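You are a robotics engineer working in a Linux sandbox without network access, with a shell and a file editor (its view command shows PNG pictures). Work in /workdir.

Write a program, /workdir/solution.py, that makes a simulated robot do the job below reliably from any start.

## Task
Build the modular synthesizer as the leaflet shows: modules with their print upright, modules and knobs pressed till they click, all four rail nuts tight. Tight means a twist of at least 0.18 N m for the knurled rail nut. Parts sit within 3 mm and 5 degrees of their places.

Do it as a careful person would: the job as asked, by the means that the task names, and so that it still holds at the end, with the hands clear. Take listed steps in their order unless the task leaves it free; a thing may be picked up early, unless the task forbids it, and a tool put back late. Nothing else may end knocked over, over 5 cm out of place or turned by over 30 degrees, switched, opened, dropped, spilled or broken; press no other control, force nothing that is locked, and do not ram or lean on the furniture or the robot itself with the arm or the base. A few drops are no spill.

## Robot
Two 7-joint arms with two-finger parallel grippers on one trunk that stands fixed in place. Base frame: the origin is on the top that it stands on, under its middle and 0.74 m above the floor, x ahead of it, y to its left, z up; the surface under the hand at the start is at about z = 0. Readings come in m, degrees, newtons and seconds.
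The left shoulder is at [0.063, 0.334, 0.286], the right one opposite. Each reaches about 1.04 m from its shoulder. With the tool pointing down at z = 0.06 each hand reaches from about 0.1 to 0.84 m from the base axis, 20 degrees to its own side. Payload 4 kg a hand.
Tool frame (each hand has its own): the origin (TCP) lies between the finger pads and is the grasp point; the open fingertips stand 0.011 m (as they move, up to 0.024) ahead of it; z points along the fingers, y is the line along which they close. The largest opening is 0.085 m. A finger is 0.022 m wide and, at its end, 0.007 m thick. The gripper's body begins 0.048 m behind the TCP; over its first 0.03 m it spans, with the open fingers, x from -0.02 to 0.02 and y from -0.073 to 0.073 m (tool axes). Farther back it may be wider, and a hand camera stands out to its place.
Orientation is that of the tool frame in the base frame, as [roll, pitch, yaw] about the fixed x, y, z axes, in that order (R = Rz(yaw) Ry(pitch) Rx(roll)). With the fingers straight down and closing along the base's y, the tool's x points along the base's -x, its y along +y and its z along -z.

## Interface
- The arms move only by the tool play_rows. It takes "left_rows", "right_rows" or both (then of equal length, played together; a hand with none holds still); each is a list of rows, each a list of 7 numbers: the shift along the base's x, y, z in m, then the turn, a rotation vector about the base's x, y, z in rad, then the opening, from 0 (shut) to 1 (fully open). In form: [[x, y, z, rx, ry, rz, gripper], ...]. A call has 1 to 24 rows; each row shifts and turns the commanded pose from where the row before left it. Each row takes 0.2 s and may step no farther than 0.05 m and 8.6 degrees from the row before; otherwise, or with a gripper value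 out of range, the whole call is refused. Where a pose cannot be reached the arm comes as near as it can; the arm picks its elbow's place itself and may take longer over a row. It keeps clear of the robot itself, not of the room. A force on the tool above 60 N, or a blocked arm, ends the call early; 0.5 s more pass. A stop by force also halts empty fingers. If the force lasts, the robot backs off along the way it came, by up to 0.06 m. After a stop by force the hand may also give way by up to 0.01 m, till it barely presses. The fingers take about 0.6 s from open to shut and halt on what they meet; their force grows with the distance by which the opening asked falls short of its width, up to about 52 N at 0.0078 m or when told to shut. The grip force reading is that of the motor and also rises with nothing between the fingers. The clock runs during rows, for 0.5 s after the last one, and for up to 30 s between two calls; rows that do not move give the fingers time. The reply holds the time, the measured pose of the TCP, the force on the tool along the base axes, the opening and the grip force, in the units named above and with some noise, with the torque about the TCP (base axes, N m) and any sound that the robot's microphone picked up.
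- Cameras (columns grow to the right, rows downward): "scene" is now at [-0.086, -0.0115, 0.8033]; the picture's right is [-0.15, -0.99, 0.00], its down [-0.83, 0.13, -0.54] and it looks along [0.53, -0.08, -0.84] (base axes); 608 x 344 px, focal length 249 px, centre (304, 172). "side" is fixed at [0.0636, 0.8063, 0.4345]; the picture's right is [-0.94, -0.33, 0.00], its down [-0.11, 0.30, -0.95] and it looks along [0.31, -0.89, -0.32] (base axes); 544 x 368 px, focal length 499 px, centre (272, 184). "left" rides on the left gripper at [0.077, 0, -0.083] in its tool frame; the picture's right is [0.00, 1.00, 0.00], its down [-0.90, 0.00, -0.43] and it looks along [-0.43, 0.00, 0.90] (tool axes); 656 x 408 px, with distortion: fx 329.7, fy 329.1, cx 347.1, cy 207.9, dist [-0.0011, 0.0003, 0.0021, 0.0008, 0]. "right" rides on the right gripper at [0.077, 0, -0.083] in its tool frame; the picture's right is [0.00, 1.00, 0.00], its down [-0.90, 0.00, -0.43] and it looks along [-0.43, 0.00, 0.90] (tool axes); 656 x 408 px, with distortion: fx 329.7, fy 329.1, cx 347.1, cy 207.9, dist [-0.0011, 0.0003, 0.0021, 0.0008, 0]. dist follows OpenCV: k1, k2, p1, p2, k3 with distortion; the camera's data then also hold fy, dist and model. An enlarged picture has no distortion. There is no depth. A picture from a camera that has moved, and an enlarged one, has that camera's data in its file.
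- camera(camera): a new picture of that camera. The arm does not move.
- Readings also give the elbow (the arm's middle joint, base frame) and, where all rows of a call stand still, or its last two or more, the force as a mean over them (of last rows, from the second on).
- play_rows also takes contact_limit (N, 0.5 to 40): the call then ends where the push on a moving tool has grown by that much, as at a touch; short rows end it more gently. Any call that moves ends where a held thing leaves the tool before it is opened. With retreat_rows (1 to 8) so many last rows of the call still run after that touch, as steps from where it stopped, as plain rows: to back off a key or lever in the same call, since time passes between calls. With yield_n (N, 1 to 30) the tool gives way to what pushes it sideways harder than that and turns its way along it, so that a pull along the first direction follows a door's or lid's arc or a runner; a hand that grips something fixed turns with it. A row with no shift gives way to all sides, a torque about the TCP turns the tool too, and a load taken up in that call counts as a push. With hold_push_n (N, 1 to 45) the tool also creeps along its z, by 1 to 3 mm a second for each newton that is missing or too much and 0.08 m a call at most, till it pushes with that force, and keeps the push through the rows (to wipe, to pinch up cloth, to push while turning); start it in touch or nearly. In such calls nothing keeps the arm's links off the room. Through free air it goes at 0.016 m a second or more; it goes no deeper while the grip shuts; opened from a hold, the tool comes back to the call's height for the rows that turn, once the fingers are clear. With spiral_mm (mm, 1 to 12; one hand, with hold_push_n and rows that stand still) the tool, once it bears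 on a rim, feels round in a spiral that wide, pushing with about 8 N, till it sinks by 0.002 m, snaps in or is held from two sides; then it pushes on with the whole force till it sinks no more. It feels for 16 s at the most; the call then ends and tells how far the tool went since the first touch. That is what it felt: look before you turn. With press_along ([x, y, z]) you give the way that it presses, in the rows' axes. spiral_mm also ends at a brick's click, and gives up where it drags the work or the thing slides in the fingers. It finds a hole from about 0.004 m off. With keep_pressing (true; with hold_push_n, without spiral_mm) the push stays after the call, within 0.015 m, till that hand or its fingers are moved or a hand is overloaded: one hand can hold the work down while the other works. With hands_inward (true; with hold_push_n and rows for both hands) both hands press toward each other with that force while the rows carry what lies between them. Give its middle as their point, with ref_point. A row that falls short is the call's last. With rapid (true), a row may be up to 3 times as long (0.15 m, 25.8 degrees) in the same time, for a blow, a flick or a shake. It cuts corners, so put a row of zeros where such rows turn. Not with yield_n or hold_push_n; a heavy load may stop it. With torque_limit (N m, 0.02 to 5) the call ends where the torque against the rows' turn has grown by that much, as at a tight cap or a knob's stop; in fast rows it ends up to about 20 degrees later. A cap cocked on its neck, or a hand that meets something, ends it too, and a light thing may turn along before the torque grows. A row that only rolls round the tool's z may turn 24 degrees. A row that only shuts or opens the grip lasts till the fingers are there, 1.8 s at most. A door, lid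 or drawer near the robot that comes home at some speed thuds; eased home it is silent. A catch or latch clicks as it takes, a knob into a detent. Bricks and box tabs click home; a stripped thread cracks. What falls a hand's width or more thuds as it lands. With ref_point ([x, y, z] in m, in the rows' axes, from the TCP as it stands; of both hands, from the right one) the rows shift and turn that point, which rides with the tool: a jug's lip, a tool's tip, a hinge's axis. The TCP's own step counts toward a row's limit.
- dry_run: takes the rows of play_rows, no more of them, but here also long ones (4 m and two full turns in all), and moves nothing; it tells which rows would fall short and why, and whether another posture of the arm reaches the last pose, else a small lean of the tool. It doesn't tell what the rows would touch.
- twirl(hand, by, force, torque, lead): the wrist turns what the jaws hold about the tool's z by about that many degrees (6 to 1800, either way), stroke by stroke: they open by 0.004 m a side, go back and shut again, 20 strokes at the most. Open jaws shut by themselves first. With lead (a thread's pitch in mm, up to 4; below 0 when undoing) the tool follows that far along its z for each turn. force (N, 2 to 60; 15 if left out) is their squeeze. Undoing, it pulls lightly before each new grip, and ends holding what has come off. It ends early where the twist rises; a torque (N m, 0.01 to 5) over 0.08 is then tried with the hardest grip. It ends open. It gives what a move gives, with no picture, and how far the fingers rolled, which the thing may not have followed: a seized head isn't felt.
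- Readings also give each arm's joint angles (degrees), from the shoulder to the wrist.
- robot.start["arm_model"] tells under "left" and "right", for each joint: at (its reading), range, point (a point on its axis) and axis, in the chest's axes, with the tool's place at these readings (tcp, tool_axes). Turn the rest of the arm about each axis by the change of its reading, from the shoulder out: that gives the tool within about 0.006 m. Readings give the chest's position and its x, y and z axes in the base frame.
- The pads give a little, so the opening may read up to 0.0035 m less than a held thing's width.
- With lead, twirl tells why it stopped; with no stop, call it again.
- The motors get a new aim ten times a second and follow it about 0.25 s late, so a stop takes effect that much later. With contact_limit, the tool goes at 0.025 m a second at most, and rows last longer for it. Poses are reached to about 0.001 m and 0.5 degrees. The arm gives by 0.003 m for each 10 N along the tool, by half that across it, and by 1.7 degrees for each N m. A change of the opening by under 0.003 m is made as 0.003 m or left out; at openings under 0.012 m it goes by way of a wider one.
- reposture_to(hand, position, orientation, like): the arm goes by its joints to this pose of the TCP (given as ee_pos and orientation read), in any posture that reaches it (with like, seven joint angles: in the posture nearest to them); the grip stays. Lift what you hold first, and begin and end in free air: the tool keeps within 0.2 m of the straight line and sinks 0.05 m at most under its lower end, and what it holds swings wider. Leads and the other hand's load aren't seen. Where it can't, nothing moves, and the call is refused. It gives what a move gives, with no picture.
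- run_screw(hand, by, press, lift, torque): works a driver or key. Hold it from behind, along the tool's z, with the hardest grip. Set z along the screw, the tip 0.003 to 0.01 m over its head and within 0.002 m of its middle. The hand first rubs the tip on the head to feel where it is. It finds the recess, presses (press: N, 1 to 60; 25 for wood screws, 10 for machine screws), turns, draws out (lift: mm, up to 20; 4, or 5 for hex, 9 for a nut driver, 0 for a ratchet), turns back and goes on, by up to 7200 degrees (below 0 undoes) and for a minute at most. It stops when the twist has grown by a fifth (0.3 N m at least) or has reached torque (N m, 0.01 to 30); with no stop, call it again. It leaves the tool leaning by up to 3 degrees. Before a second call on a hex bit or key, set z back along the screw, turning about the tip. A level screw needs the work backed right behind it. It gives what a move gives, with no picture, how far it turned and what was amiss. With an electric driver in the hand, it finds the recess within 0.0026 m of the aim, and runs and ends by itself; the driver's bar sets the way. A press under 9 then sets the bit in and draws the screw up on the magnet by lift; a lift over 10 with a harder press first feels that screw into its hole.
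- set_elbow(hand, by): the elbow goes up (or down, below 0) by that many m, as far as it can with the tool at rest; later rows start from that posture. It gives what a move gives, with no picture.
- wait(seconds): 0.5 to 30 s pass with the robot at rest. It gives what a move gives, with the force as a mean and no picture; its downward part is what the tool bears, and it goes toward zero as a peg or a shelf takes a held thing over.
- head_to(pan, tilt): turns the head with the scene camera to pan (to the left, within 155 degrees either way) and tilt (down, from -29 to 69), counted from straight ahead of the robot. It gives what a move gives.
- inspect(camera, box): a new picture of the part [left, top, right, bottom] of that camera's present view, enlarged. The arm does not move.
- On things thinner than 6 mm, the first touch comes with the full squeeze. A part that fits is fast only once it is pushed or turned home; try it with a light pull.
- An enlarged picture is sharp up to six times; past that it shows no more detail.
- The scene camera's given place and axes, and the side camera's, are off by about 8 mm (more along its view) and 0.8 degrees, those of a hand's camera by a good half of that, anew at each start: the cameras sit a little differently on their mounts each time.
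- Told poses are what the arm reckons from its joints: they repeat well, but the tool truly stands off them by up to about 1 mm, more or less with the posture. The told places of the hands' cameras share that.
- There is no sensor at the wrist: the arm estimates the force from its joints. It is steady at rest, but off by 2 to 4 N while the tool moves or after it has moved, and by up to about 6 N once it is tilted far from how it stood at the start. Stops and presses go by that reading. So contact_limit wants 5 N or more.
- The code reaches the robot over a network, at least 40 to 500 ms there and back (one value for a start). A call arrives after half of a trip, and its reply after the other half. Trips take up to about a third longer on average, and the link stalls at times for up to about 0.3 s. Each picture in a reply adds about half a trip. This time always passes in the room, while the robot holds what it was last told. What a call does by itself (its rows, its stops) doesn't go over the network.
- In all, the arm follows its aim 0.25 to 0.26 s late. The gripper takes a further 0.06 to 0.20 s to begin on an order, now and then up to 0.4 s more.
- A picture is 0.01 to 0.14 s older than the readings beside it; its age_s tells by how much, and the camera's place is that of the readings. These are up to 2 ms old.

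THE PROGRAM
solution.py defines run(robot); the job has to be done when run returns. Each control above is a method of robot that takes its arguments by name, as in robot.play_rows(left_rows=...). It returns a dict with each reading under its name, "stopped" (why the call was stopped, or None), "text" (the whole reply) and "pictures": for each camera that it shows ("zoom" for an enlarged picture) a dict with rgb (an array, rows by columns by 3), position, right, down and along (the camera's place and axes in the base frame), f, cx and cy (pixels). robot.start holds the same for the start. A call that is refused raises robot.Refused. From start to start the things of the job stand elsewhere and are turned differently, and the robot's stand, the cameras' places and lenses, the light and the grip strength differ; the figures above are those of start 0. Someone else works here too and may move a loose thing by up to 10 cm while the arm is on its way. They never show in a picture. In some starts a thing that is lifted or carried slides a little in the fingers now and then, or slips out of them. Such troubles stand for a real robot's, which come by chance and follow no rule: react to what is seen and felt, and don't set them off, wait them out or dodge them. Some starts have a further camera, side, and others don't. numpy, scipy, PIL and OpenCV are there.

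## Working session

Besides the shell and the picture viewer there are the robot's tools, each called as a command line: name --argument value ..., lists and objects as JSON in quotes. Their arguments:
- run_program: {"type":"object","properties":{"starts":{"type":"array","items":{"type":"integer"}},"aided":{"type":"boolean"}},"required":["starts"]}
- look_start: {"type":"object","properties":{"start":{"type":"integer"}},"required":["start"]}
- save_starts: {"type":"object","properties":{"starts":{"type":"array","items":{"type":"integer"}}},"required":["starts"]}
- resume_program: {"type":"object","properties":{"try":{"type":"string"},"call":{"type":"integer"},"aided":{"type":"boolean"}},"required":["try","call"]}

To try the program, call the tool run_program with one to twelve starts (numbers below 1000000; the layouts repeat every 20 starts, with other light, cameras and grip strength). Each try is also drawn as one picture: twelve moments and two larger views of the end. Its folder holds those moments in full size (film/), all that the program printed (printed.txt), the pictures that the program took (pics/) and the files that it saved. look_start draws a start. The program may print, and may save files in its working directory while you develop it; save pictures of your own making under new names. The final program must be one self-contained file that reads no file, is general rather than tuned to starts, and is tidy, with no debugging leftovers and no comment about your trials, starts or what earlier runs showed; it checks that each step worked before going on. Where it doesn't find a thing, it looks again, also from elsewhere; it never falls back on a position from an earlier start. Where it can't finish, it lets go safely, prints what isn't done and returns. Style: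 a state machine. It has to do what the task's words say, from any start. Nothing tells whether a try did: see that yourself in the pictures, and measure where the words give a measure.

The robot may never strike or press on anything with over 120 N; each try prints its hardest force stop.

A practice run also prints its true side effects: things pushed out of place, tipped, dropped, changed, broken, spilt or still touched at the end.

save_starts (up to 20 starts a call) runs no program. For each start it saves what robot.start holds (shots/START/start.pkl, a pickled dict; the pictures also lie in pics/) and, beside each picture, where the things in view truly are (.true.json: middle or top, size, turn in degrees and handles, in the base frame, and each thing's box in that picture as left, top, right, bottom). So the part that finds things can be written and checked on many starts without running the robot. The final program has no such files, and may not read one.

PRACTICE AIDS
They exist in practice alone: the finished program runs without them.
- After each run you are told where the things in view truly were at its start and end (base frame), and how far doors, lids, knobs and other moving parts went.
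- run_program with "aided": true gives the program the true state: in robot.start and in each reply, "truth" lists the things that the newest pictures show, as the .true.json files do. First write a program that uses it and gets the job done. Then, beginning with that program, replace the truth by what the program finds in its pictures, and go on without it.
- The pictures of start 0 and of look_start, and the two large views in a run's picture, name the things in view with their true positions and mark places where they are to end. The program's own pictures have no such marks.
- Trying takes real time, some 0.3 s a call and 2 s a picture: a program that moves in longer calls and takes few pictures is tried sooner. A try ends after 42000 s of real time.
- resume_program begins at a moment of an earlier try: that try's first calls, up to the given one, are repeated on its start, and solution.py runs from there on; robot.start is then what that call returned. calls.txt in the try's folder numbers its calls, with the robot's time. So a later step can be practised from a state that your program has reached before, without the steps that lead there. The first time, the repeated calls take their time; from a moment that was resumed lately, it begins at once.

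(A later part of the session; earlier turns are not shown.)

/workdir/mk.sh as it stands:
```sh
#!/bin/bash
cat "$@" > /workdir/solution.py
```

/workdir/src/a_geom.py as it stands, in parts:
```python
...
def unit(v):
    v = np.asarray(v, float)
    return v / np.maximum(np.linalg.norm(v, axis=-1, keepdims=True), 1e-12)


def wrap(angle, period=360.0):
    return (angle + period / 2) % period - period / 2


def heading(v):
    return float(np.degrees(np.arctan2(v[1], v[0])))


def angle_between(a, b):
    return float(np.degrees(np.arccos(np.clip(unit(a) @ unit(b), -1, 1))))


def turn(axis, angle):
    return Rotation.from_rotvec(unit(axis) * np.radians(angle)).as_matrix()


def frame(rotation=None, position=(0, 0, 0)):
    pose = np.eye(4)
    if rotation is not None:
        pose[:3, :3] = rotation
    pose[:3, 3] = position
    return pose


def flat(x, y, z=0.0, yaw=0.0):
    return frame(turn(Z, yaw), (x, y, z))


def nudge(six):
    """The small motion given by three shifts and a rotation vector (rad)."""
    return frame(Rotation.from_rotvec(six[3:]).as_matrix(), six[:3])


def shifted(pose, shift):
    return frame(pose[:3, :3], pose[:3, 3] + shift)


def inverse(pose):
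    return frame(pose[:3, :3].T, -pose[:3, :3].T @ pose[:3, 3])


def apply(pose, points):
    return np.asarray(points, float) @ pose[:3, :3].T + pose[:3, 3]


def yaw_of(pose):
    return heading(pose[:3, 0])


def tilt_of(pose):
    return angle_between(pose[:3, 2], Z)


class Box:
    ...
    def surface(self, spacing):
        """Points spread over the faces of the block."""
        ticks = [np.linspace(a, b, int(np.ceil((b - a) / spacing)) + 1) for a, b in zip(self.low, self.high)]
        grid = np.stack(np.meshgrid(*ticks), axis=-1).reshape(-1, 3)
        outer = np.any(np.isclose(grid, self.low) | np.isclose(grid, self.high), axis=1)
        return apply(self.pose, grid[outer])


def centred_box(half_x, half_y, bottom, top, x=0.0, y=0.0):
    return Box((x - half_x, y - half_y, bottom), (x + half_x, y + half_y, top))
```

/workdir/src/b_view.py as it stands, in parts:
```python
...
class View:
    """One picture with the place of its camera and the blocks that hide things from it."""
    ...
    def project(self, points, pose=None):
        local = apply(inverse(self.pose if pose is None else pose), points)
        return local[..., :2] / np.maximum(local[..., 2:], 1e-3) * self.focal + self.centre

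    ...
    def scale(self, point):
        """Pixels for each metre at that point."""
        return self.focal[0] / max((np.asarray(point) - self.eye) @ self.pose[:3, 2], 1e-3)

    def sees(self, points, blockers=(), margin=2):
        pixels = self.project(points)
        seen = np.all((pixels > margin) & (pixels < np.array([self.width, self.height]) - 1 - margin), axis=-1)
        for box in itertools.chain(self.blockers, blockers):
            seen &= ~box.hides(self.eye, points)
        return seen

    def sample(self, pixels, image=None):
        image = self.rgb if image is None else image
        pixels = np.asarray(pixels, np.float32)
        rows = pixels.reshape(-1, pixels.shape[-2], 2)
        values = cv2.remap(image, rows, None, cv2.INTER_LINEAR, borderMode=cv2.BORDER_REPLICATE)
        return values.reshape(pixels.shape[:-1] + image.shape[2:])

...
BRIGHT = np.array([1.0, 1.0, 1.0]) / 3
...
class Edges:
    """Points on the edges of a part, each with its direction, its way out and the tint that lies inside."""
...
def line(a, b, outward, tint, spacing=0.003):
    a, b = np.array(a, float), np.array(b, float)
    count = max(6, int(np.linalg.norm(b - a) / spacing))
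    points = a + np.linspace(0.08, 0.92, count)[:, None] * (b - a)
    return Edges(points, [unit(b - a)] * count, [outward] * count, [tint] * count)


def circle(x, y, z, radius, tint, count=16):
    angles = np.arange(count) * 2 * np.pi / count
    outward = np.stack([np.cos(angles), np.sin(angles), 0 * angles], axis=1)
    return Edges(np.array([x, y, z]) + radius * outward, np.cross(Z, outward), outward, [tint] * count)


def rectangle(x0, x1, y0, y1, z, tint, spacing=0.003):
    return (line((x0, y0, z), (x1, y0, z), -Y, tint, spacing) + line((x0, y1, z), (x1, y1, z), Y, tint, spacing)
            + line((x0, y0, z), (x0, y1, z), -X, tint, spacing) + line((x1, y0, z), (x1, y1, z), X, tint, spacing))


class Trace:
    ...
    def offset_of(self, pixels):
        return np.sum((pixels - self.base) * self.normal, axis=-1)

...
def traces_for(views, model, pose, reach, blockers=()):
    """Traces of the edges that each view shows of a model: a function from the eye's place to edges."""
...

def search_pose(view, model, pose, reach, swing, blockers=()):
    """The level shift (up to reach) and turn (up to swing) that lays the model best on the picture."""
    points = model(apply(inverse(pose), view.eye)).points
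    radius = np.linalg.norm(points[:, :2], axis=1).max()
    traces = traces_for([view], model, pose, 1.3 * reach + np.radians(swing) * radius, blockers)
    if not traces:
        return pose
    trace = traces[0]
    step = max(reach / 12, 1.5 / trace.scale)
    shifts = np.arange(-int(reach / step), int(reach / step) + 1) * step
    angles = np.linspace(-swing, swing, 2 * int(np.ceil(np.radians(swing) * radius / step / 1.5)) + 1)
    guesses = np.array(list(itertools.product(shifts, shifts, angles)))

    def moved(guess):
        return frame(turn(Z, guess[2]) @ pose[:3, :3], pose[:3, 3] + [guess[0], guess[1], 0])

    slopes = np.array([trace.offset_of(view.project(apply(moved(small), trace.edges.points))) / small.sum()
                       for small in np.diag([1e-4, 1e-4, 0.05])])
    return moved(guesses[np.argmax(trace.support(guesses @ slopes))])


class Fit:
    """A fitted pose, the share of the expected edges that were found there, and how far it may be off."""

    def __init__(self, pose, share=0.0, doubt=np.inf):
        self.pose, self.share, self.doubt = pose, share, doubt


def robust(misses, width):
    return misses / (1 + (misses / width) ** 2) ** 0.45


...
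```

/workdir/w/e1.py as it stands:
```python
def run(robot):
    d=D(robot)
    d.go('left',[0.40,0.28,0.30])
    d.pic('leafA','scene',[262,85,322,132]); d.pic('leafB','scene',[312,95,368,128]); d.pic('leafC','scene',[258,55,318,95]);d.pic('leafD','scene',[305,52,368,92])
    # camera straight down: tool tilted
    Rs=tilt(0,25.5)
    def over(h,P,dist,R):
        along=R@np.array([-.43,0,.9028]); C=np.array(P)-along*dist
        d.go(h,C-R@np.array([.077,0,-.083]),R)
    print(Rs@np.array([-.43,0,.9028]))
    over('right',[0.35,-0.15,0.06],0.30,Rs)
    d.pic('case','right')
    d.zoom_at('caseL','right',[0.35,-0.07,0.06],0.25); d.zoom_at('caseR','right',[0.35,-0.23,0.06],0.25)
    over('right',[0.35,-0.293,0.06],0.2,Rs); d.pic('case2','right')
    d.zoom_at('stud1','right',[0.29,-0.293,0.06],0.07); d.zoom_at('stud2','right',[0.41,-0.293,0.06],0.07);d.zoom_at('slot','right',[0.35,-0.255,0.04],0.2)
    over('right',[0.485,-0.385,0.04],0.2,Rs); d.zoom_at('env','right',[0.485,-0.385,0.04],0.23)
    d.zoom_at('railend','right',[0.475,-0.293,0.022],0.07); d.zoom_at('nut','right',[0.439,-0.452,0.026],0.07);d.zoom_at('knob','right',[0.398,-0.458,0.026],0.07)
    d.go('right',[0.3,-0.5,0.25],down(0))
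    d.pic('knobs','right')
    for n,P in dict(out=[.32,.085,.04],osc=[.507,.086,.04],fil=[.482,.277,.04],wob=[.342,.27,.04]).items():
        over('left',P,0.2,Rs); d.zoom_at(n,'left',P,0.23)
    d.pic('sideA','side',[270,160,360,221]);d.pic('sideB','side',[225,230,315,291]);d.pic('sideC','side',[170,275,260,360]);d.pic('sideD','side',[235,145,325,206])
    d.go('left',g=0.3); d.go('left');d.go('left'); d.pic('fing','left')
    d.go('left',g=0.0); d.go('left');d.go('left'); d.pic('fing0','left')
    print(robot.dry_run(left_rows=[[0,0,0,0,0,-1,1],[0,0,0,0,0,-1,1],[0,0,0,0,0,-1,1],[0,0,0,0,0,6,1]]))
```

View /workdir/w/a.png

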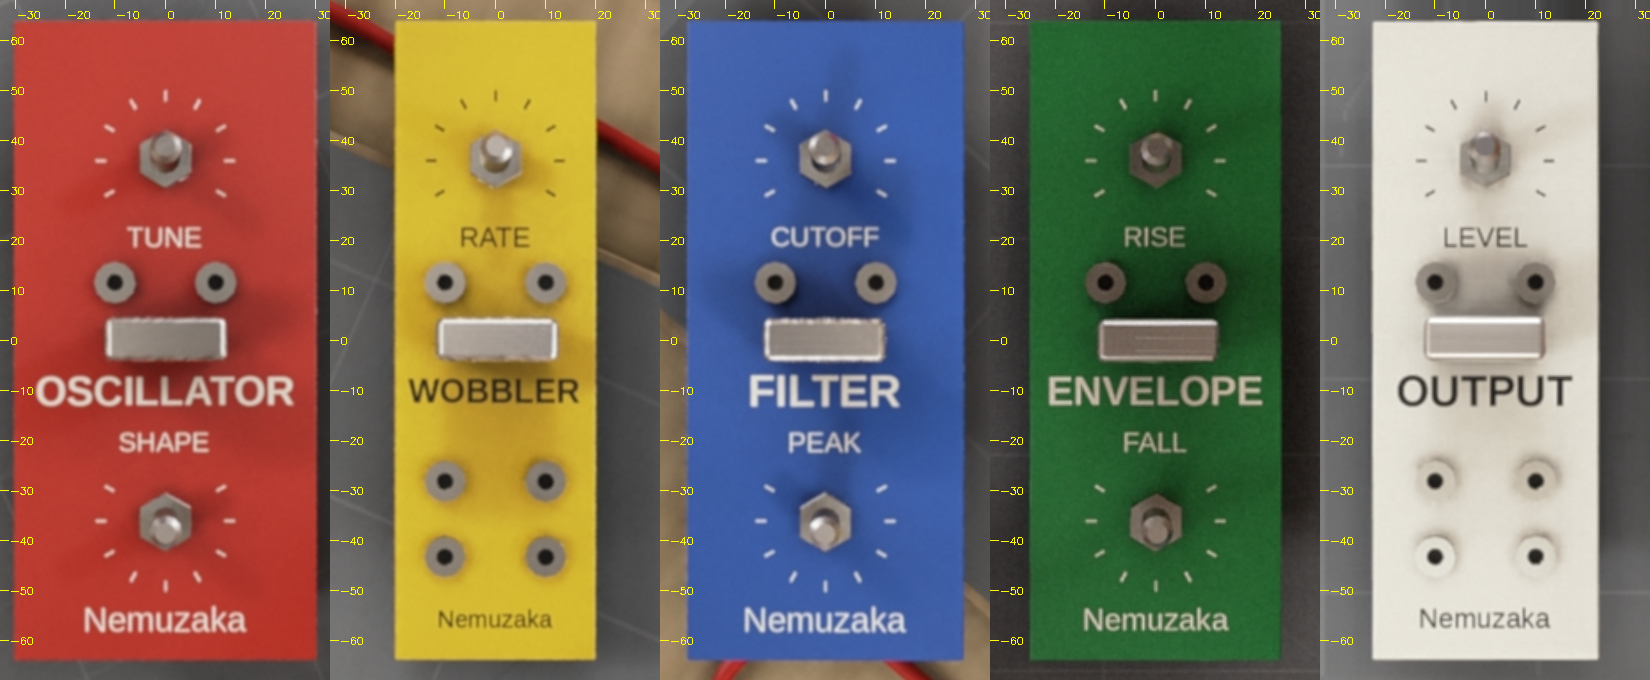

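```bash
cd /workdir
cat > src/c_parts.py <<'EOF'

# ---------------------------------------------------------------- the parts
# Each part's frame lies in the middle of its underside. For the case and the modules x runs along
# the row of modules and y toward the top of the print.

MAT_TOP = 0.011
GRID = 0.00508
CASE_RAIL_TOP, DECK, STUD_TOP = 0.0445, 0.0465, 0.070
STUD_X, STUD_Y = 0.141, 0.0606
PANEL_TOP, PANEL_HALF, HANDLE_TOP = 0.028, 0.064, 0.048
GOLD, WOOD = np.array([0.7, 0.4, -0.6]), np.array([0.8, 0.0, -0.8])
GREY, METAL = (0.42, 0.42, 0.43), (0.85, 0.85, 0.85)
SLOT_EDGES = (np.cumsum([0, 12, 8, 11, 10, 9]) - 25) * GRID
SLOTS = (SLOT_EDGES[:-1] + SLOT_EDGES[1:]) / 2


def case_edges(eye):
    edges = Edges()
    for side in (-1, 1):
        inner, outer = sorted((side * 0.0522, side * 0.0691))
        edges += rectangle(-0.1271, 0.1271, inner, outer, CASE_RAIL_TOP, BRIGHT, 0.005)
        edges += line((side * 0.1525, -0.055, 0.0457), (side * 0.1525, 0.055, 0.0457), -side * X, WOOD, 0.008)
        for x in SLOT_EDGES[1:-1] + side * 0.0018:
            edges += line((x, -0.05, 0.0424), (x, 0.05, 0.0424), side * X, BRIGHT, 0.008)
        for x in SLOTS + side * 0.0032:
            edges += line((x, -0.028, 0.0182), (x, 0.028, 0.0182), side * X, GOLD, 0.008)
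    return edges


def case_blocks():
    blocks = [centred_box(0.0012, 0.052, 0, 0.0424, x) for x in SLOT_EDGES[1:-1]]
    for side in (-1, 1):
        blocks.append(centred_box(0.127, 0.0083, 0, CASE_RAIL_TOP, y=side * STUD_Y))
        blocks.append(centred_box(0.0127, 0.069, 0, DECK, x=side * 0.1398))
        blocks.append(centred_box(0.0066, 0.072, 0, 0.0457, x=side * 0.1594))
        blocks += [centred_box(0.003, 0.003, DECK, STUD_TOP, side * STUD_X, y) for y in (-STUD_Y, STUD_Y)]
    return blocks


def case_patches():
    """The empty case from above, as coloured rectangles (x0, x1, y0, y1, colour)."""
    patches = [(-0.174, 0.174, -0.08, 0.08, GREY), (-0.166, 0.166, -0.072, 0.072, (0.7, 0.42, 0.22)),
               (-0.153, 0.153, -0.072, 0.072, (0.22, 0.21, 0.22)), (-0.127, 0.127, -0.069, 0.069, METAL),
               (-0.127, 0.127, -0.052, 0.052, (0.08, 0.15, 0.1))]
    return patches + [(x - 0.002, x + 0.002, -0.052, 0.052, (0.5, 0.5, 0.5)) for x in SLOT_EDGES[1:-1]]


def paint(patches, cell):
    """A picture of coloured rectangles with the frame's origin in its middle; rows run along y."""
    half = np.ceil(np.abs(np.array([p[:4] for p in patches])).max(axis=0)[[1, 3]] / cell - 0.5).astype(int)
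    fine = 4
    x, y = np.meshgrid(*[((np.arange((2 * h + 1) * fine) + 0.5) / fine - h - 0.5) * cell for h in half])
    image = np.zeros(x.shape + (3,), np.float32) + np.float32(patches[0][4])
    for x0, x1, y0, y1, colour in patches:
        image[(x >= x0) & (x <= x1) & (y >= y0) & (y <= y1)] = colour
    return cv2.resize(image, tuple(2 * half + 1), interpolation=cv2.INTER_AREA)


def match_patches(view, patches, z, centre, radius, cell, yaws, count=3):
    """The best places for a pattern that lies level at height z: a list of (score, x, y, yaw)."""
    pattern = paint(patches, cell)
    half = np.array(pattern.shape[1::-1]) // 2
    blur = 0.4 * cell * view.scale((*centre, z))
    image = cv2.GaussianBlur(view.rgb, (0, 0), blur) if blur > 0.5 else view.rgb
    steps = int(radius / cell)
    x, y = np.meshgrid(*[np.arange(-steps - h, steps + h + 1) * cell for h in half])
    grid = np.stack([x, y, 0 * x], axis=-1)
    inner = grid[half[1]:-half[1], half[0]:-half[0]]
    found = []
    for yaw in yaws:
        pose = flat(*centre, z, yaw)
        scores = cv2.matchTemplate(view.sample(view.project(apply(pose, grid)), image), pattern, cv2.TM_CCOEFF_NORMED)
        peaks = (scores == ndimage.maximum_filter(scores, 7)) & (scores > 0.25)
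        places = apply(pose, inner[peaks])
        keep = view.sees(places)
        found += [(float(s), p[0], p[1], yaw) for s, p in zip(scores[peaks][keep], places[keep])]
    best = []
    for guess in sorted(found, reverse=True):
        if all(np.hypot(guess[1] - b[1], guess[2] - b[2]) > 0.03 for b in best):
            best.append(guess)
        if len(best) == count:
            break
    return best

EOF
cat > src/d_hand.py <<'EOF'

# ---------------------------------------------------------------- the robot

FULL_OPENING = 0.085
STRAIGHT_DOWN = np.diag([-1.0, 1.0, -1.0])
NOMINAL_MOUNT = frame(np.array([[0, -0.90283, -0.43], [1, 0, 0], [0, -0.43, 0.90283]]), (0.0769, 0, -0.083))
UPPER_ARM, FOREARM, WRIST_TO_TCP = 0.421, 0.314, 0.31
TRAVEL_HEIGHT = 0.16


class Trouble(Exception):
    """A step did not work out."""


def pointing(yaw, lean=0.0):
    """The tool pointing down, turned by yaw; a lean above zero lowers the camera's side."""
    return turn(Z, yaw) @ STRAIGHT_DOWN @ turn(Y, -lean)


def tool_yaw(pose):
    x, y, z, w = Rotation.from_matrix(pose[:3, :3] @ STRAIGHT_DOWN).as_quat()
    return float(np.degrees(2 * np.arctan2(z, w)))


def camera_pose(picture):
    axes = np.array([picture["right"], picture["down"], picture["along"]], float).T
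    return frame(Rotation.from_matrix(axes).as_matrix(), picture["position"])


def fingertip(width):
    """How far the fingertips stand ahead of the TCP at that opening."""
    return np.sqrt(0.0571 ** 2 - (width / 2 - 0.0049) ** 2) - 0.0327


def finger_blocks(width, margin=0.0):
    """Pads, finger bodies and their links, in the tool's frame."""
    tip, half = fingertip(width), width / 2
    blocks = []
    for side in (-1, 1):
        for x, inner, outer, back, front in ((0.011, 0, 0.007, 0.04, 0), (0.011, 0.002, 0.017, 0.04, 0.008),
                                             (0.02, 0.002, 0.033, 0.09, 0.04)):
            blocks.append(Box((-x - margin, side * (half + inner - margin), tip - back),
                              (x + margin, side * (half + outer + margin), tip - front + margin)))
    return blocks


def sweep(start, end, spin, fractions):
    """Poses on the way between two, turning by spin about the upright."""
    rest = Rotation.from_matrix(turn(Z, -spin) @ end[:3, :3] @ start[:3, :3].T).as_rotvec()
    return [frame(turn(Z, spin * t) @ Rotation.from_rotvec(rest * t).as_matrix() @ start[:3, :3],
                  start[:3, 3] + t * (end[:3, 3] - start[:3, 3])) for t in fractions]


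class Rig:
    """The robot with its latest readings."""

    def __init__(self, robot):
        self.robot = robot
        self.readings = dict(robot.start)
        self.left, self.right = Hand(self, "left", 1), Hand(self, "right", -1)
        self.hands = (self.left, self.right)

    def call(self, control, **arguments):
        try:
            reply = getattr(self.robot, control)(**arguments)
        except self.robot.Refused as refusal:
            raise Trouble(f"{control} was refused: {refusal}") from refusal
        if "left_ee_pos" in reply:
            self.readings = reply
        return reply

    def other(self, hand):
        return self.right if hand is self.left else self.left

    def scene(self):
        picture = self.call("camera", camera="scene")["pictures"]["scene"]
        return View(picture, camera_pose(picture))


class Hand:
    """One arm with its gripper and camera."""

    def __init__(self, rig, name, side):
        self.rig, self.name, self.side = rig, name, side
        start = rig.robot.start
        chest = frame(np.array(start["chest axes"], float).T, start["chest position"])
        first, second = np.array(start["arm_model"][name]["point"][:2], float)
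        self.shoulder = apply(chest, (first[0], first[1], second[2]))
        self.lens = start["pictures"][name]
        self.bias = np.asarray(self.lens["position"]) - (self.pose @ NOMINAL_MOUNT)[:3, 3]
        self.mount = NOMINAL_MOUNT
        self.opening = FULL_OPENING

    def reading(self, name):
        return np.array(self.rig.readings[f"{self.name}_{name}"], float)

    @property
    def pose(self):
        rotation = Rotation.from_euler("xyz", self.reading("orientation"), degrees=True).as_matrix()
        return frame(rotation, self.reading("ee_pos"))

    @property
    def width(self):
        return float(self.reading("gripper_width"))

    # what the arm can reach

    def wrist_turn(self, pose):
        """About how far the last joint stands from the middle of its range."""
        wrist = pose[:3, 3] - WRIST_TO_TCP * pose[:3, 2]
        return wrap(tool_yaw(pose) - heading(wrist - self.shoulder) - 180)

    def ease(self, pose):
        """How far the pose lies within the arm's limits: 1 is comfortable, below 0 is out of reach."""
        way = pose[:3, 3] - WRIST_TO_TCP * pose[:3, 2] - self.shoulder
        span = np.linalg.norm(way)
        if not 0.25 < span < 0.722:
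            return -1.0
        ahead = (span ** 2 + UPPER_ARM ** 2 - FOREARM ** 2) / (2 * span)
        elbow = unit(way) * ahead + unit(Z - unit(way) * unit(way)[2]) * np.sqrt(UPPER_ARM ** 2 - ahead ** 2)
        bend = angle_between(way - elbow, pose[:3, 2])
        return min(1.0, (span - 0.25) / 0.04, (0.722 - span) / 0.04, (114 - bend) / 12, (bend - 12) / 12,
                   (np.hypot(*way[:2]) - 0.1) / 0.06, (168 - abs(self.wrist_turn(pose))) / 20)

    def legs(self, poses):
        """(start, end, spin) for each stretch of a way, turning so that the last joint stays in its range."""
        start = self.pose
        joint = -self.side * self.reading("joint angles")[6]
        wrist = joint + wrap(self.wrist_turn(start) - joint)
        legs = []
        for end in poses:
            spin = wrap(tool_yaw(end) - tool_yaw(start))
            target = self.wrist_turn(end)
            if abs(spin) < 20 and np.linalg.norm(end[:2, 3] - start[:2, 3]) < 0.03:
                wrist += wrap(target - wrist)
            else:
                swing = wrap(tool_yaw(end) - target - tool_yaw(start) + wrist)
                spin, wrist = swing + target - wrist, target
            legs.append((start, end, spin))
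            start = end
        return legs

    def rows(self, poses):
        rows, last = [], self.pose
        for pose in poses:
            rotation = Rotation.from_matrix(pose[:3, :3] @ last[:3, :3].T).as_rotvec()
            rows.append([float(v) for v in (*(pose[:3, 3] - last[:3, 3]), *rotation, self.opening / FULL_OPENING)])
            last = pose
        return rows

    def can_follow(self, poses):
        points = []
        for start, end, spin in self.legs(poses):
            count = int(abs(spin) // 100) + 1
            points += sweep(start, end, spin, np.arange(1, count + 1) / count)
        try:
            reply = self.rig.call("dry_run", **{f"{self.name}_rows": self.rows(points[:24])})
        except Trouble:
            return False
        return "would fall short" not in reply["text"]

    # moves

    def play(self, rows, **options):
        """Plays any number of rows; gives the last reply, with the texts of all."""
        text = ""
        for first in range(0, len(rows), 24):
            reply = self.rig.call("play_rows", **{f"{self.name}_rows": rows[first:first + 24]}, **options)
            text += reply["text"] + "\n"
            if reply["stopped"]:
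                break
        return dict(reply, text=text)

    def still(self, count):
        return [[0.0] * 6 + [self.opening / FULL_OPENING] for _ in range(count)]

    def follow(self, poses, step=0.04, rest=2, **options):
        points = []
        for start, end, spin in self.legs(poses):
            tilt = np.degrees(Rotation.from_matrix(turn(Z, -spin) @ end[:3, :3] @ start[:3, :3].T).magnitude())
            count = int(max(np.linalg.norm(end[:3, 3] - start[:3, 3]) / step, (abs(spin) + tilt) / 8.2)) + 1
            points += sweep(start, end, spin, np.arange(1, count + 1) / count)
        return self.play(self.rows(points) + self.still(rest), **options)

    def move(self, poses, step=0.04, rest=2):
        """Goes through free air, and checks that the hand arrived."""
        reply = self.follow(poses, step, rest)
        if reply["stopped"]:
            raise Trouble(f"the {self.name} hand was stopped: {reply['stopped']}")
        miss = inverse(poses[-1]) @ self.pose
        if np.linalg.norm(miss[:3, 3]) > 0.006 or Rotation.from_matrix(miss[:3, :3]).magnitude() > np.radians(3):
            raise Trouble(f"the {self.name} hand fell short")

    def route(self, end, start=None, height=TRAVEL_HEIGHT):
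        """Up, across and down again."""
        start = self.pose if start is None else start
        ends = [shifted(p, Z * max(0.0, height - p[2, 3])) for p in (start, end)]
        return ends + [end]

    def set_opening(self, width):
        self.opening = float(np.clip(width, 0, FULL_OPENING))
        return self.play(self.still(3))

    # the camera

    def camera_at(self, point, distance, rotation, pixel=(0.5, 0.45)):
        """The tool's pose that shows a point at that share of the picture's width and height."""
        lens = View(self.lens, frame(rotation) @ self.mount)
        ray = lens.ray(np.array(pixel) * [lens.width, lens.height])
        return frame(rotation, np.asarray(point) - distance * ray - lens.eye)

    def look(self, points=None, margin=0.0):
        """A picture, enlarged so that it just shows these points with a margin around them."""
        lens = View(self.lens, self.pose @ self.mount)
        size = np.array([lens.width, lens.height], float)
        middle, share = size / 2, 0.985
        if points is not None:
            points = np.reshape(points, (-1, 3))
            pixels = np.clip(lens.project(points), 0, size)
            pad = margin * lens.scale(points.mean(axis=0))
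            low, high = pixels.min(axis=0) - pad, pixels.max(axis=0) + pad
            middle, share = (low + high) / 2, float(np.clip(((high - low) / size).max(), 1 / 6, share))
        half = size * share / 2
        middle = np.clip(middle, half, size - half)
        box = [float(v) for v in (*(middle - half), *(middle + half))]
        picture = self.rig.call("inspect", camera=self.name, box=box)["pictures"]["zoom"]
        tool = shifted(camera_pose(picture), -self.bias) @ inverse(NOMINAL_MOUNT)
        view = View(picture, tool @ self.mount, [b.moved(tool) for b in finger_blocks(self.width, 0.0015)])
        view.tool = tool
        return view

EOF
python3 - <<'EOF'
import re
s=open('/workdir/src/b_view.py').read()
a=s.index('def search_pose'); b=s.index('class Fit:')
s=s[:a]+'''def search_pose(view, model, pose, reach, swing, blockers=(), rise=0.0):
    """The shift (up to reach, and rise in height) and turn (up to swing) that lays a model best on a picture."""
    points = model(apply(inverse(pose), view.eye)).points
    radius = np.linalg.norm(points[:, :2], axis=1).max()
    best = (-1.0, pose)
    for height in np.linspace(-rise, rise, 2 * int(np.ceil(rise / 0.004)) + 1):
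        way = pose[:3, 3] - view.eye
        level = shifted(pose, way * height / way[2])
        for trace in traces_for([view], model, level, 1.3 * reach + np.radians(swing) * radius, blockers):
            step = max(reach / 14, 1.5 / trace.scale)
            shifts = np.arange(-int(reach / step), int(reach / step) + 1) * step
            angles = np.linspace(-swing, swing, 2 * int(np.ceil(np.radians(swing) * radius / step / 1.5)) + 1)
            guesses = np.stack(np.meshgrid(shifts, shifts, angles), axis=-1).reshape(-1, 3)

            def moved(guess):
                return frame(turn(Z, guess[2]) @ level[:3, :3], level[:3, 3] + [guess[0], guess[1], 0])

            slopes = np.array([trace.offset_of(view.project(apply(moved(small), trace.edges.points))) / small.sum()
                               for small in np.diag([1e-4, 1e-4, 0.05])])
            support = trace.support(guesses @ slopes)
            if support.max() > best[0]:
                best = (support.max(), moved(guesses[np.argmax(support)]))
    return best[1]


'''+s[b:]
open('/workdir/src/b_view.py','w').write(s)
s=open('/workdir/src/d_hand.py').read()
s=s.replace('''a lean above zero lowers the camera's side."""
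    return turn(Z, yaw) @ STRAIGHT_DOWN @ turn(Y, -lean)''','''a lean above zero raises the camera's side."""
    return turn(Z, yaw) @ STRAIGHT_DOWN @ turn(Y, lean)''')
open('/workdir/src/d_hand.py','w').write(s)
EOF
cat > w/t4.py <<'EOF'
exec(open('/workdir/w/util.py').read())
import json,time
print((pointing(0,25.5)@NOMINAL_MOUNT[:3,:3])[:,2], pointing(0,25.5)@NOMINAL_MOUNT[:3,3])
for s in range(20):
    st=pickle.load(open(f'shots/{s}/start.pkl','rb')); p=st['pictures']['scene']; v=View(p,camera_pose(p))
    t=time.time(); r=match_patches(v,case_patches(),.055,(.4,0),.55,.006,range(0,180,5),2)
    c=json.load(open(f'shots/{s}/pics/000_scene.true.json'))['things'][0]
    print(s,np.round(r,3).tolist(),c['centre'],c['yaw'],round(time.time()-t,1))
EOF
python3 w/t4.py
```

```text
[-0.0006  0.     -1.    ] [-0.0337  0.      0.108 ]
0 [[0.86, 0.358, -0.156, 90.0], [0.604, 0.238, -0.15, 90.0]] [0.35, -0.15, 0.046] -90.0 0.3
1 [[0.823, 0.352, -0.096, 90.0], [0.632, 0.232, -0.096, 90.0]] [0.35, -0.1, 0.046] -90.0 0.3
2 [[0.855, 0.346, -0.162, 90.0], [0.572, -0.07, -0.002, 170.0]] [0.35, -0.15, 0.046] -90.0 0.3
3 [[0.858, 0.346, 0.15, 90.0], [0.597, 0.226, 0.15, 90.0]] [0.35, 0.15, 0.046] -90.0 0.3
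4 [[0.793, 0.358, -0.042, 90.0], [0.591, 0.238, -0.042, 90.0]] [0.35, -0.05, 0.046] -90.0 0.3
5 [[0.831, 0.346, -0.15, 90.0], [0.591, 0.226, -0.15, 90.0]] [0.35, -0.15, 0.046] -90.0 0.3
6 [[0.808, 0.346, -0.252, 90.0], [0.557, 0.346, -0.209, 95.0]] [0.35, -0.25, 0.046] -90.0 0.3
7 [[0.807, 0.358, 0.162, 90.0], [0.576, 0.355, 0.098, 95.0]] [0.35, 0.15, 0.046] -90.0 0.3
8 [[0.856, 0.292, 0.0, 90.0], [0.557, -0.081, -0.0, 170.0]] [0.3, 0.0, 0.046] -90.0 0.3
9 [[0.803, 0.376, -0.246, 90.0], [0.57, 0.256, -0.24, 90.0]] [0.36, -0.225, 0.046] -89.0 0.3
10 [[0.853, 0.307, 0.105, 85.0], [0.575, -0.059, -0.014, 175.0]] [0.304, 0.113, 0.046] 86.0 0.3
11 [[0.83, 0.34, -0.15, 90.0], [0.602, 0.22, -0.15, 90.0]] [0.35, -0.15, 0.046] -90.0 0.3
12 [[0.868, 0.358, -0.162, 90.0], [0.617, 0.359, -0.123, 85.0]] [0.35, -0.15, 0.046] -90.0 0.3
13 [[0.848, 0.34, -0.252, 90.0], [0.564, 0.696, 0.478, 5.0]] [0.347, -0.256, 0.046] -91.0 0.3
14 [[0.838, 0.346, -0.15, 90.0], [0.624, 0.226, -0.144, 90.0]] [0.35, -0.15, 0.046] -90.0 0.3
15 [[0.85, 0.364, 0.156, 90.0], [0.567, 0.238, 0.156, 90.0]] [0.35, 0.15, 0.046] -90.0 0.3
16 [[0.812, 0.358, -0.174, 90.0], [0.592, 0.232, -0.168, 90.0]] [0.35, -0.15, 0.046] -90.0 0.3
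17 [[0.816, 0.34, -0.24, 90.0], [0.548, 0.625, 0.459, 5.0]] [0.35, -0.25, 0.046] -90.0 0.3
18 [[0.832, 0.34, -0.258, 90.0], [0.574, 0.67, 0.456, 0.0]] [0.35, -0.25, 0.046] -90.0 0.3
19 [[0.745, 0.328, -0.252, 90.0], [0.601, 0.664, 0.45, 0.0]] [0.35, -0.25, 0.046] -90.0 0.3
```

```bash
cd /workdir; cat > src/e_calib.py <<'EOF'

# ---------------------------------------------------------------- calibration


def sight_empty_case(view, guess, radius):
    """The case's pose in one picture of a camera whose mount is only roughly known."""
    yaws = yaw_of(guess) + np.arange(-6, 7, 3) if radius < 0.1 else np.arange(0, 180, 4)
    found = match_patches(view, case_patches(), MAT_TOP + CASE_RAIL_TOP, guess[:2, 3], radius, 0.004, yaws, 1)
    if not found:
        return Fit(guess)
    _, x, y, yaw = found[0]
    fits = []
    for half_turn in (0, 180):
        pose = search_pose(view, case_edges, flat(x, y, MAT_TOP, yaw + half_turn), 0.008, 3, rise=0.02)
        fits.append(fit_pose([view], case_edges, pose, (0.01, 0.01, 0.01, 1.5, 1.5, 3), reaches=(0.003, 0.002, 0.001)))
    return max(fits, key=lambda fit: fit.share)


def solve_mount(hand, sightings):
    """The camera's true place on the hand and the case's pose, from the case as seen in several pictures."""
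    traces = [(view, traces_for([view], case_edges, pose, 0.001)[0]) for view, pose in sightings]
    peaks = [trace.peaks() for _, trace in traces]
    first = sightings[0][1]
    case = flat(first[0, 3], first[1, 3], MAT_TOP, yaw_of(first))
    slack = np.concatenate([[0.008] * 3, [0.015] * 3, [0.02, 0.02, 0.0003, 0.001, 0.001, 0.05],
                            ([0.0002] * 3 + [0.0006] * 3) * len(sightings)])

    def misses(change):
        parts = (change * slack).reshape(-1, 6)
        mount, placed = NOMINAL_MOUNT @ nudge(parts[0]), case @ nudge(parts[1])
        return np.concatenate([
            (trace.offset_of(view.project(apply(placed, trace.edges.points), view.tool @ mount @ nudge(play)))
             - offsets)[found] for (view, trace), (offsets, found), play in zip(traces, peaks, parts[2:])])

    change = np.zeros(len(slack))
    for width in (30, 2, 0.7):
        change = least_squares(lambda c: np.concatenate([robust(misses(c), width), 0.7 * c]), change, max_nfev=12).x
    parts = (change * slack).reshape(-1, 6)
    if np.abs(change[12:]).max() > 6:
        raise Trouble(f"the {hand.name} camera's pictures of the case disagree")
    hand.mount = NOMINAL_MOUNT @ nudge(parts[0])
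    placed = case @ nudge(parts[1])
    return flat(placed[0, 3], placed[1, 3], MAT_TOP, yaw_of(placed))


def within_reach(hand, pose):
    """The pose, drawn toward or away from the shoulder till the arm holds it with ease."""
    way = unit((pose[:3, 3] - hand.shoulder) * [1, 1, 0])
    for shift in sorted(np.arange(-0.3, 0.3, 0.01), key=abs):
        if hand.ease(shifted(pose, shift * way)) > 0.3:
            return shifted(pose, shift * way)
    return pose


def calibrate(hand, case):
    """Looks at the empty case from several sides to learn where the hand's camera truly sits."""
    stations = ((0, 180, 0, 0.34), (-0.06, 90, 0, 0.22), (0.06, 90, 0, 0.22), (0, 180, 22, 0.26),
                (0.06, 270, 0, 0.22), (-0.06, 270, 0, 0.22))
    sightings = []
    for along, yaw, lean, distance in stations:
        target = apply(case, (along, 0, CASE_RAIL_TOP))
        pose = within_reach(hand, hand.camera_at(target, distance, pointing(yaw, lean), (0.53, 0.42)))
        way = hand.route(pose)
        if not hand.can_follow(way):
            continue
        hand.move(way, rest=3)
        if sightings:
            view = hand.look(apply(case, centred_box(0.166, 0.072, 0.04, 0.05).surface(0.02)), 0.005)
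            pose = search_pose(view, case_edges, case, 0.016, 2, rise=0.004)
            fit = fit_pose([view], case_edges, pose, (0.01, 0.01, 0.01, 1.5, 1.5, 3), reaches=(0.003, 0.002, 0.001))
        else:
            view = hand.look()
            fit = sight_empty_case(view, case, 0.15)
        if fit.share > 0.6:
            sightings.append((view, fit.pose))
            case = solve_mount(hand, sightings)
    if len(sightings) < 4:
        raise Trouble(f"the {hand.name} camera did not see the case well")
    return case

EOF
cat > w/hooks.py <<'EOF'

import pickle as _pk, sys as _sys, time as _time
_N=[0]; _VIEWS=[]; _RIG=[None]
_call=Rig.call
def _logged(self,control,**a):
    _RIG[0]=self
    r=_call(self,control,**a); _N[0]+=1
    if control in('play_rows','twirl'):
        h='left' if 'left_rows' in a or a.get('hand')=='left' else 'right'
        extra=[x for x in r['text'].split('\n') if x and not x.startswith(('left_','right_','chest','head','clock','left joints','right joints'))]
        opt={k:v for k,v in a.items() if not k.endswith('_rows') and k!='hand'}
        if extra or opt or VERBOSE: print(f"   [{_N[0]} t{r['clock']}] {h[0]} {control} {opt} p{r[h+'_ee_pos']} o{r[h+'_orientation']} F{r[h+'_ft_force']} T{r[h+'_wrist_torque']} w{r[h+'_gripper_width']} g{r[h+'_gripper_force']} {extra}")
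    if control=='dry_run' and 'would fall' in r['text']: print(f'   [{_N[0]}] dry:',r['text'][:170])
    return r
Rig.call=_logged
VERBOSE=False
_look=Hand.look
def _look2(self,*a,**k):
    v=_look(self,*a,**k); v.n=_N[0]; v.tag=_sys._getframe(1).f_code.co_name
    _pk.dump(dict(n=v.n,tag=v.tag,hand=self.name,focal=v.focal,centre=v.centre,pose=v.pose,tool=v.tool,mount=self.mount,width=self.width),open('views.pkl','ab'))
    return v
Hand.look=_look2
_fit=fit_pose
def fit_pose(views,model,pose,slack,blockers=(),**k):
    f=_fit(views,model,pose,slack,blockers,**k); who=_sys._getframe(1).f_code.co_name
    for v in views[-1:]:
        img=np.ascontiguousarray((v.rgb[:,:,::-1]*255).astype(np.uint8))
        e=model(apply(inverse(f.pose),v.eye)); P=apply(f.pose,e.points); P=P[v.sees(P,blockers)]
        for u in v.project(P): cv2.circle(img,(int(u[0]*16),int(u[1]*16)),14,(255,0,255),-1,cv2.LINE_AA,4)
        cv2.putText(img,'%.2f %.2f'%(f.share,f.doubt*1000),(4,400),0,.6,(0,255,255),1)
        _VIEWS.append(1); cv2.imwrite('f%03d_%s_%d.jpg'%(getattr(v,'n',0),who,len(_VIEWS)),img)
    if FITLOG: print('   fit',getattr(v,'n',0),who,np.round(f.pose[:3,3]*1000,2),'yaw %.2f tilt %.2f share %.2f doubt %.2f'%(yaw_of(f.pose),tilt_of(f.pose),f.share,f.doubt*1000))
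    return f
FITLOG=True
EOF
cat >> w/util.py <<'EOF'
def rundir(n):
    return sorted(glob.glob('/workdir/runs/%03d_*'%n))[-1]
def load_views(d):
    out={}; f=open(d+'/views.pkl','rb')
    while True:
        try: m=pickle.load(f)
        except EOFError: break
        im=cv2.imread(d+'/pics/%03d_zoom.png'%m['n'])
        if im is None: continue
        v=View(dict(rgb=im[:,:,::-1],f=m['focal'][0],cx=m['centre'][0]+.5,cy=m['centre'][1]+.5),m['pose'],[b.moved(m['tool']) for b in finger_blocks(m['width'],.0015)])
        v.tool=m['tool']; v.tag=m['tag']; v.n=m['n']; v.meta=m; out[m['n']]=v
    return out
def truth(s):
    import json
    th={}
    for f in glob.glob(f'/workdir/shots/{s%20}/pics/*.true.json'):
        for t in json.load(open(f))['things']: th[(t['name'],tuple(t['centre']))]=t
    return list(th.values())
EOF
cat > w/e3.py <<'EOF'
def park(h): h.move(h.route(frame(pointing(180+40*h.side),(0.30,0.52*h.side,0.28))))
def survey(h,P,yaw,lean,dist,zoom=()):
    pose=within_reach(h,h.camera_at(P,dist,pointing(yaw,lean),(0.53,0.38)))
    way=h.route(pose)
    if not h.can_follow(way): print('no survey',P,yaw); return
    h.move(way,rest=3); h.look()
    for q,m in zoom: h.look(q,m)
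def closeup(h,P,yaw,lean,dist,m):
    pose=within_reach(h,h.camera_at(P,dist,pointing(yaw,lean),(0.53,0.42)))
    way=h.route(pose)
    if not h.can_follow(way): print('no closeup',P,yaw); return
    h.move(way,rest=3); h.look(P,m)
def run(robot):
    rig=Rig(robot); p=robot.start['pictures']['scene']; v=View(p,camera_pose(p))
    _,x,y,yaw=match_patches(v,case_patches(),.055,(.4,0),.55,.006,range(0,180,5),1)[0]
    case=flat(x,y,MAT_TOP,yaw); out={}
    park(rig.left)
    for h in (rig.right,rig.left):
        case=calibrate(h,case); out[h.name]=(case,h.mount)
        d=inverse(NOMINAL_MOUNT)@h.mount
        print(h.name,'case',np.round(case[:3,3]*1000,2),round(yaw_of(case),2),'mount',np.round(d[:3,3]*1000,2),np.round(Rotation.from_matrix(d[:3,:3]).as_rotvec(degrees=True),2))
        c=case[:3,3]
        if h is rig.right: survey(h,c+[0.15,0,0],180,0,0.42)
        for dx in(-0.07,0.17): survey(h,c+[dx,0.33*h.side,0],180,22,0.36)
        for t in robot.start['truth']:
            if t['tilt']>3 and (t['centre'][1]-c[1])*h.side>0:
                for yaw in (100,260): closeup(h,t['centre'],yaw,0,0.17,0.03 if t['size'][1]<.05 else .075)
        park(h)
    _pk.dump(out,open('cal.pkl','wb'))
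EOF
./mk.sh src/[a-z]_*.py w/hooks.py w/e3.py
```

```text
(no output)
```

run_program --starts '[0,3]' --aided true

```text
start 0: the program ran to its end; ended at 95 s after 56 calls; force stops 0; side effects: none; picture: runs/005_start0/film.png
truly, at the start (base frame, m): module case middle [0.35, -0.15, 0.046], turned -90.0 degrees; clamp rail middle [0.475, -0.15, 0.017], turned -91.0 degrees; clamp rail middle [0.525, -0.15, 0.017], turned -89.0 degrees; oscillator module middle [0.507, 0.086, 0.035], turned -24.0 degrees; wobbler module middle [0.342, 0.27, 0.035], turned 24.0 degrees; filter module middle [0.482, 0.277, 0.035], turned -138.0 degrees; envelope module middle [0.485, -0.385, 0.035], turned -90.0 degrees; output module middle [0.32, 0.085, 0.035], turned -90.0 degrees; knurled rail nut middle [0.439, -0.452, 0.019], turned -172.0 degrees; knurled rail nut middle [0.457, -0.563, 0.019], turned -95.0 degrees; knurled rail nut middle [0.585, -0.505, 0.019], turned 157.0 degrees; knurled rail nut middle [0.552, -0.576, 0.019], turned 161.0 degrees; module knob middle [0.22, -0.375, 0.009], turned -24.0 degrees; module knob middle [0.332, -0.591, 0.02], turned -1.0 degrees; module knob middle [0.398, -0.458, 0.02], turned 122.0 degrees; module knob middle [0.22, -0.537, 0.009], turned -175.0 degrees
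truly, at the end (base frame, m): module case middle [0.35, -0.15, 0.046], turned -90.0 degrees; clamp rail middle [0.475, -0.15, 0.017], turned -91.0 degrees; clamp rail middle [0.525, -0.15, 0.017], turned -89.0 degrees; oscillator module middle [0.507, 0.086, 0.035], turned -24.0 degrees; wobbler module middle [0.342, 0.27, 0.035], turned 24.0 degrees; filter module middle [0.482, 0.277, 0.035], turned -138.0 degrees; envelope module middle [0.485, -0.385, 0.035], turned -90.0 degrees; output module middle [0.32, 0.085, 0.035], turned -90.0 degrees; knurled rail nut middle [0.439, -0.452, 0.019], turned -172.0 degrees; knurled rail nut middle [0.457, -0.563, 0.019], turned -95.0 degrees; knurled rail nut middle [0.585, -0.505, 0.019], turned 157.0 degrees; knurled rail nut middle [0.552, -0.576, 0.019], turned 161.0 degrees; module knob middle [0.22, -0.375, 0.009], turned -24.0 degrees; module knob middle [0.332, -0.591, 0.02], turned -1.0 degrees; module knob middle [0.398, -0.458, 0.02], turned 122.0 degrees; module knob middle [0.22, -0.537, 0.009], turned -175.0 degrees
   fit 6 sight_empty_case [ 349.67 -151.63   11.51] yaw 90.57 tilt 1.19 share 0.59 doubt 0.58
   fit 6 sight_empty_case [ 348.27 -145.21   10.07] yaw -89.70 tilt 0.91 share 0.92 doubt 0.30
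   fit 9 calibrate [ 353.67 -150.49   12.33] yaw -89.68 tilt 0.59 share 1.00 doubt 0.12
   fit 12 calibrate [ 350.19 -149.79   10.83] yaw -89.66 tilt 0.09 share 0.98 doubt 0.13
   fit 15 calibrate [ 349.78 -149.02   10.8 ] yaw -90.01 tilt 0.24 share 1.00 doubt 0.11
   fit 18 calibrate [ 350.25 -149.78   10.73] yaw -89.99 tilt 0.19 share 0.99 doubt 0.11
   fit 21 calibrate [ 350.3  -149.66   10.73] yaw -89.97 tilt 0.16 share 0.98 doubt 0.12
right case [ 350.23 -149.63   11.  ] -89.98 mount [ 4.05 -0.92 -1.42] [0.03 0.01 0.37]
   fit 34 sight_empty_case [ 357.06 -154.88   30.03] yaw 90.22 tilt 1.66 share 0.60 doubt 0.55
   fit 34 sight_empty_case [ 354.23 -149.66   24.46] yaw -89.84 tilt 1.20 share 0.88 doubt 0.29
   fit 37 calibrate [ 347.52 -157.71   12.99] yaw -89.85 tilt 0.80 share 1.00 doubt 0.12
   fit 40 calibrate [ 349.96 -149.49   10.26] yaw -89.82 tilt 0.13 share 0.97 doubt 0.14
   fit 43 calibrate [ 349.84 -149.57   10.6 ] yaw -90.02 tilt 0.27 share 1.00 doubt 0.11
   fit 46 calibrate [ 350.07 -149.43   10.82] yaw -89.91 tilt 0.35 share 1.00 doubt 0.12
   fit 49 calibrate [ 349.97 -149.71   10.81] yaw -89.97 tilt 0.23 share 0.98 doubt 0.13
left case [ 349.93 -149.67   11.  ] -89.95 mount [-2.43 -1.91 14.62] [-0.01  0.31  0.35]

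start 3: the program ran to its end; ended at 135 s after 71 calls; force stops 0; side effects: none; picture: runs/005_start3/film.png
truly, at the start (base frame, m): module case middle [0.35, 0.15, 0.046], turned -90.0 degrees; clamp rail middle [0.475, 0.15, 0.017], turned -91.0 degrees; clamp rail middle [0.525, 0.15, 0.017], turned -89.0 degrees; oscillator module middle [0.515, 0.411, 0.035], turned -95.0 degrees; wobbler module middle [0.234, 0.49, 0.035], turned -55.0 degrees; filter module middle [0.428, 0.593, 0.035], turned 104.0 degrees; envelope module middle [0.485, -0.085, 0.035], turned -90.0 degrees; output module middle [0.32, 0.385, 0.035], turned -90.0 degrees; knurled rail nut middle [0.501, -0.309, 0.01], turned 115.0 degrees; knurled rail nut middle [0.557, -0.277, 0.019], turned -45.0 degrees; knurled rail nut middle [0.582, -0.128, 0.019], turned 142.0 degrees; knurled rail nut middle [0.525, -0.15, 0.019], turned -109.0 degrees; module knob middle [0.245, -0.162, 0.02], turned -7.0 degrees; module knob middle [0.2, -0.157, 0.009], turned -76.0 degrees; module knob middle [0.366, -0.102, 0.02], turned -122.0 degrees; module knob middle [0.208, -0.097, 0.009], turned 134.0 degrees
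truly, at the end (base frame, m): module case middle [0.35, 0.15, 0.046], turned -90.0 degrees; clamp rail middle [0.475, 0.15, 0.017], turned -91.0 degrees; clamp rail middle [0.525, 0.15, 0.017], turned -89.0 degrees; oscillator module middle [0.515, 0.411, 0.035], turned -95.0 degrees; wobbler module middle [0.234, 0.49, 0.035], turned -55.0 degrees; filter module middle [0.428, 0.593, 0.035], turned 104.0 degrees; envelope module middle [0.485, -0.085, 0.035], turned -90.0 degrees; output module middle [0.32, 0.385, 0.035], turned -90.0 degrees; knurled rail nut middle [0.501, -0.309, 0.01], turned 115.0 degrees; knurled rail nut middle [0.557, -0.277, 0.019], turned -45.0 degrees; knurled rail nut middle [0.582, -0.128, 0.019], turned 142.0 degrees; knurled rail nut middle [0.525, -0.15, 0.019], turned -109.0 degrees; module knob middle [0.245, -0.162, 0.02], turned -7.0 degrees; module knob middle [0.2, -0.157, 0.009], turned -76.0 degrees; module knob middle [0.366, -0.102, 0.02], turned -122.0 degrees; module knob middle [0.208, -0.097, 0.009], turned 134.0 degrees
   fit 6 sight_empty_case [355.63 142.8   20.2 ] yaw 89.56 tilt 3.25 share 0.63 doubt 0.37
   fit 6 sight_empty_case [350.57 148.18  11.02] yaw -90.37 tilt 1.09 share 0.97 doubt 0.27
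   fit 9 calibrate [349.92 144.78  11.65] yaw -90.38 tilt 0.47 share 1.00 doubt 0.12
   fit 12 calibrate [351.24 149.63  10.53] yaw -90.33 tilt 0.13 share 0.98 doubt 0.13
   fit 15 calibrate [350.54 149.82  11.13] yaw -90.11 tilt 0.27 share 1.00 doubt 0.11
   fit 18 calibrate [350.63 149.75  11.06] yaw -90.08 tilt 0.25 share 1.00 doubt 0.12
   fit 21 calibrate [350.5  149.44  11.03] yaw -90.09 tilt 0.13 share 0.98 doubt 0.11
right case [350.42 149.54  11.  ] -90.09 mount [0.75 3.7  0.63] [ 0.54 -0.25 -0.38]
   fit 49 sight_empty_case [346.27 144.95  25.45] yaw 89.55 tilt 1.76 share 0.71 doubt 0.46
   fit 49 sight_empty_case [342.68 150.43  19.63] yaw -90.51 tilt 0.94 share 1.00 doubt 0.23
   fit 52 calibrate [347.24 153.09  11.26] yaw -90.53 tilt 0.14 share 0.97 doubt 0.11
   fit 55 calibrate [350.71 150.72  10.6 ] yaw -90.58 tilt 0.08 share 0.98 doubt 0.12
   fit 58 calibrate [350.11 150.14  10.86] yaw -90.00 tilt 0.24 share 1.00 doubt 0.10
   fit 61 calibrate [349.45 150.11  10.92] yaw -89.97 tilt 0.17 share 1.00 doubt 0.11
   fit 64 calibrate [349.43 150.05  10.83] yaw -90.07 tilt 0.03 share 0.98 doubt 0.11
left case [349.72 149.96  11.  ] -90.01 mount [-2.43 -5.97  5.02] [ 0.62  0.52 -0.28]
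```

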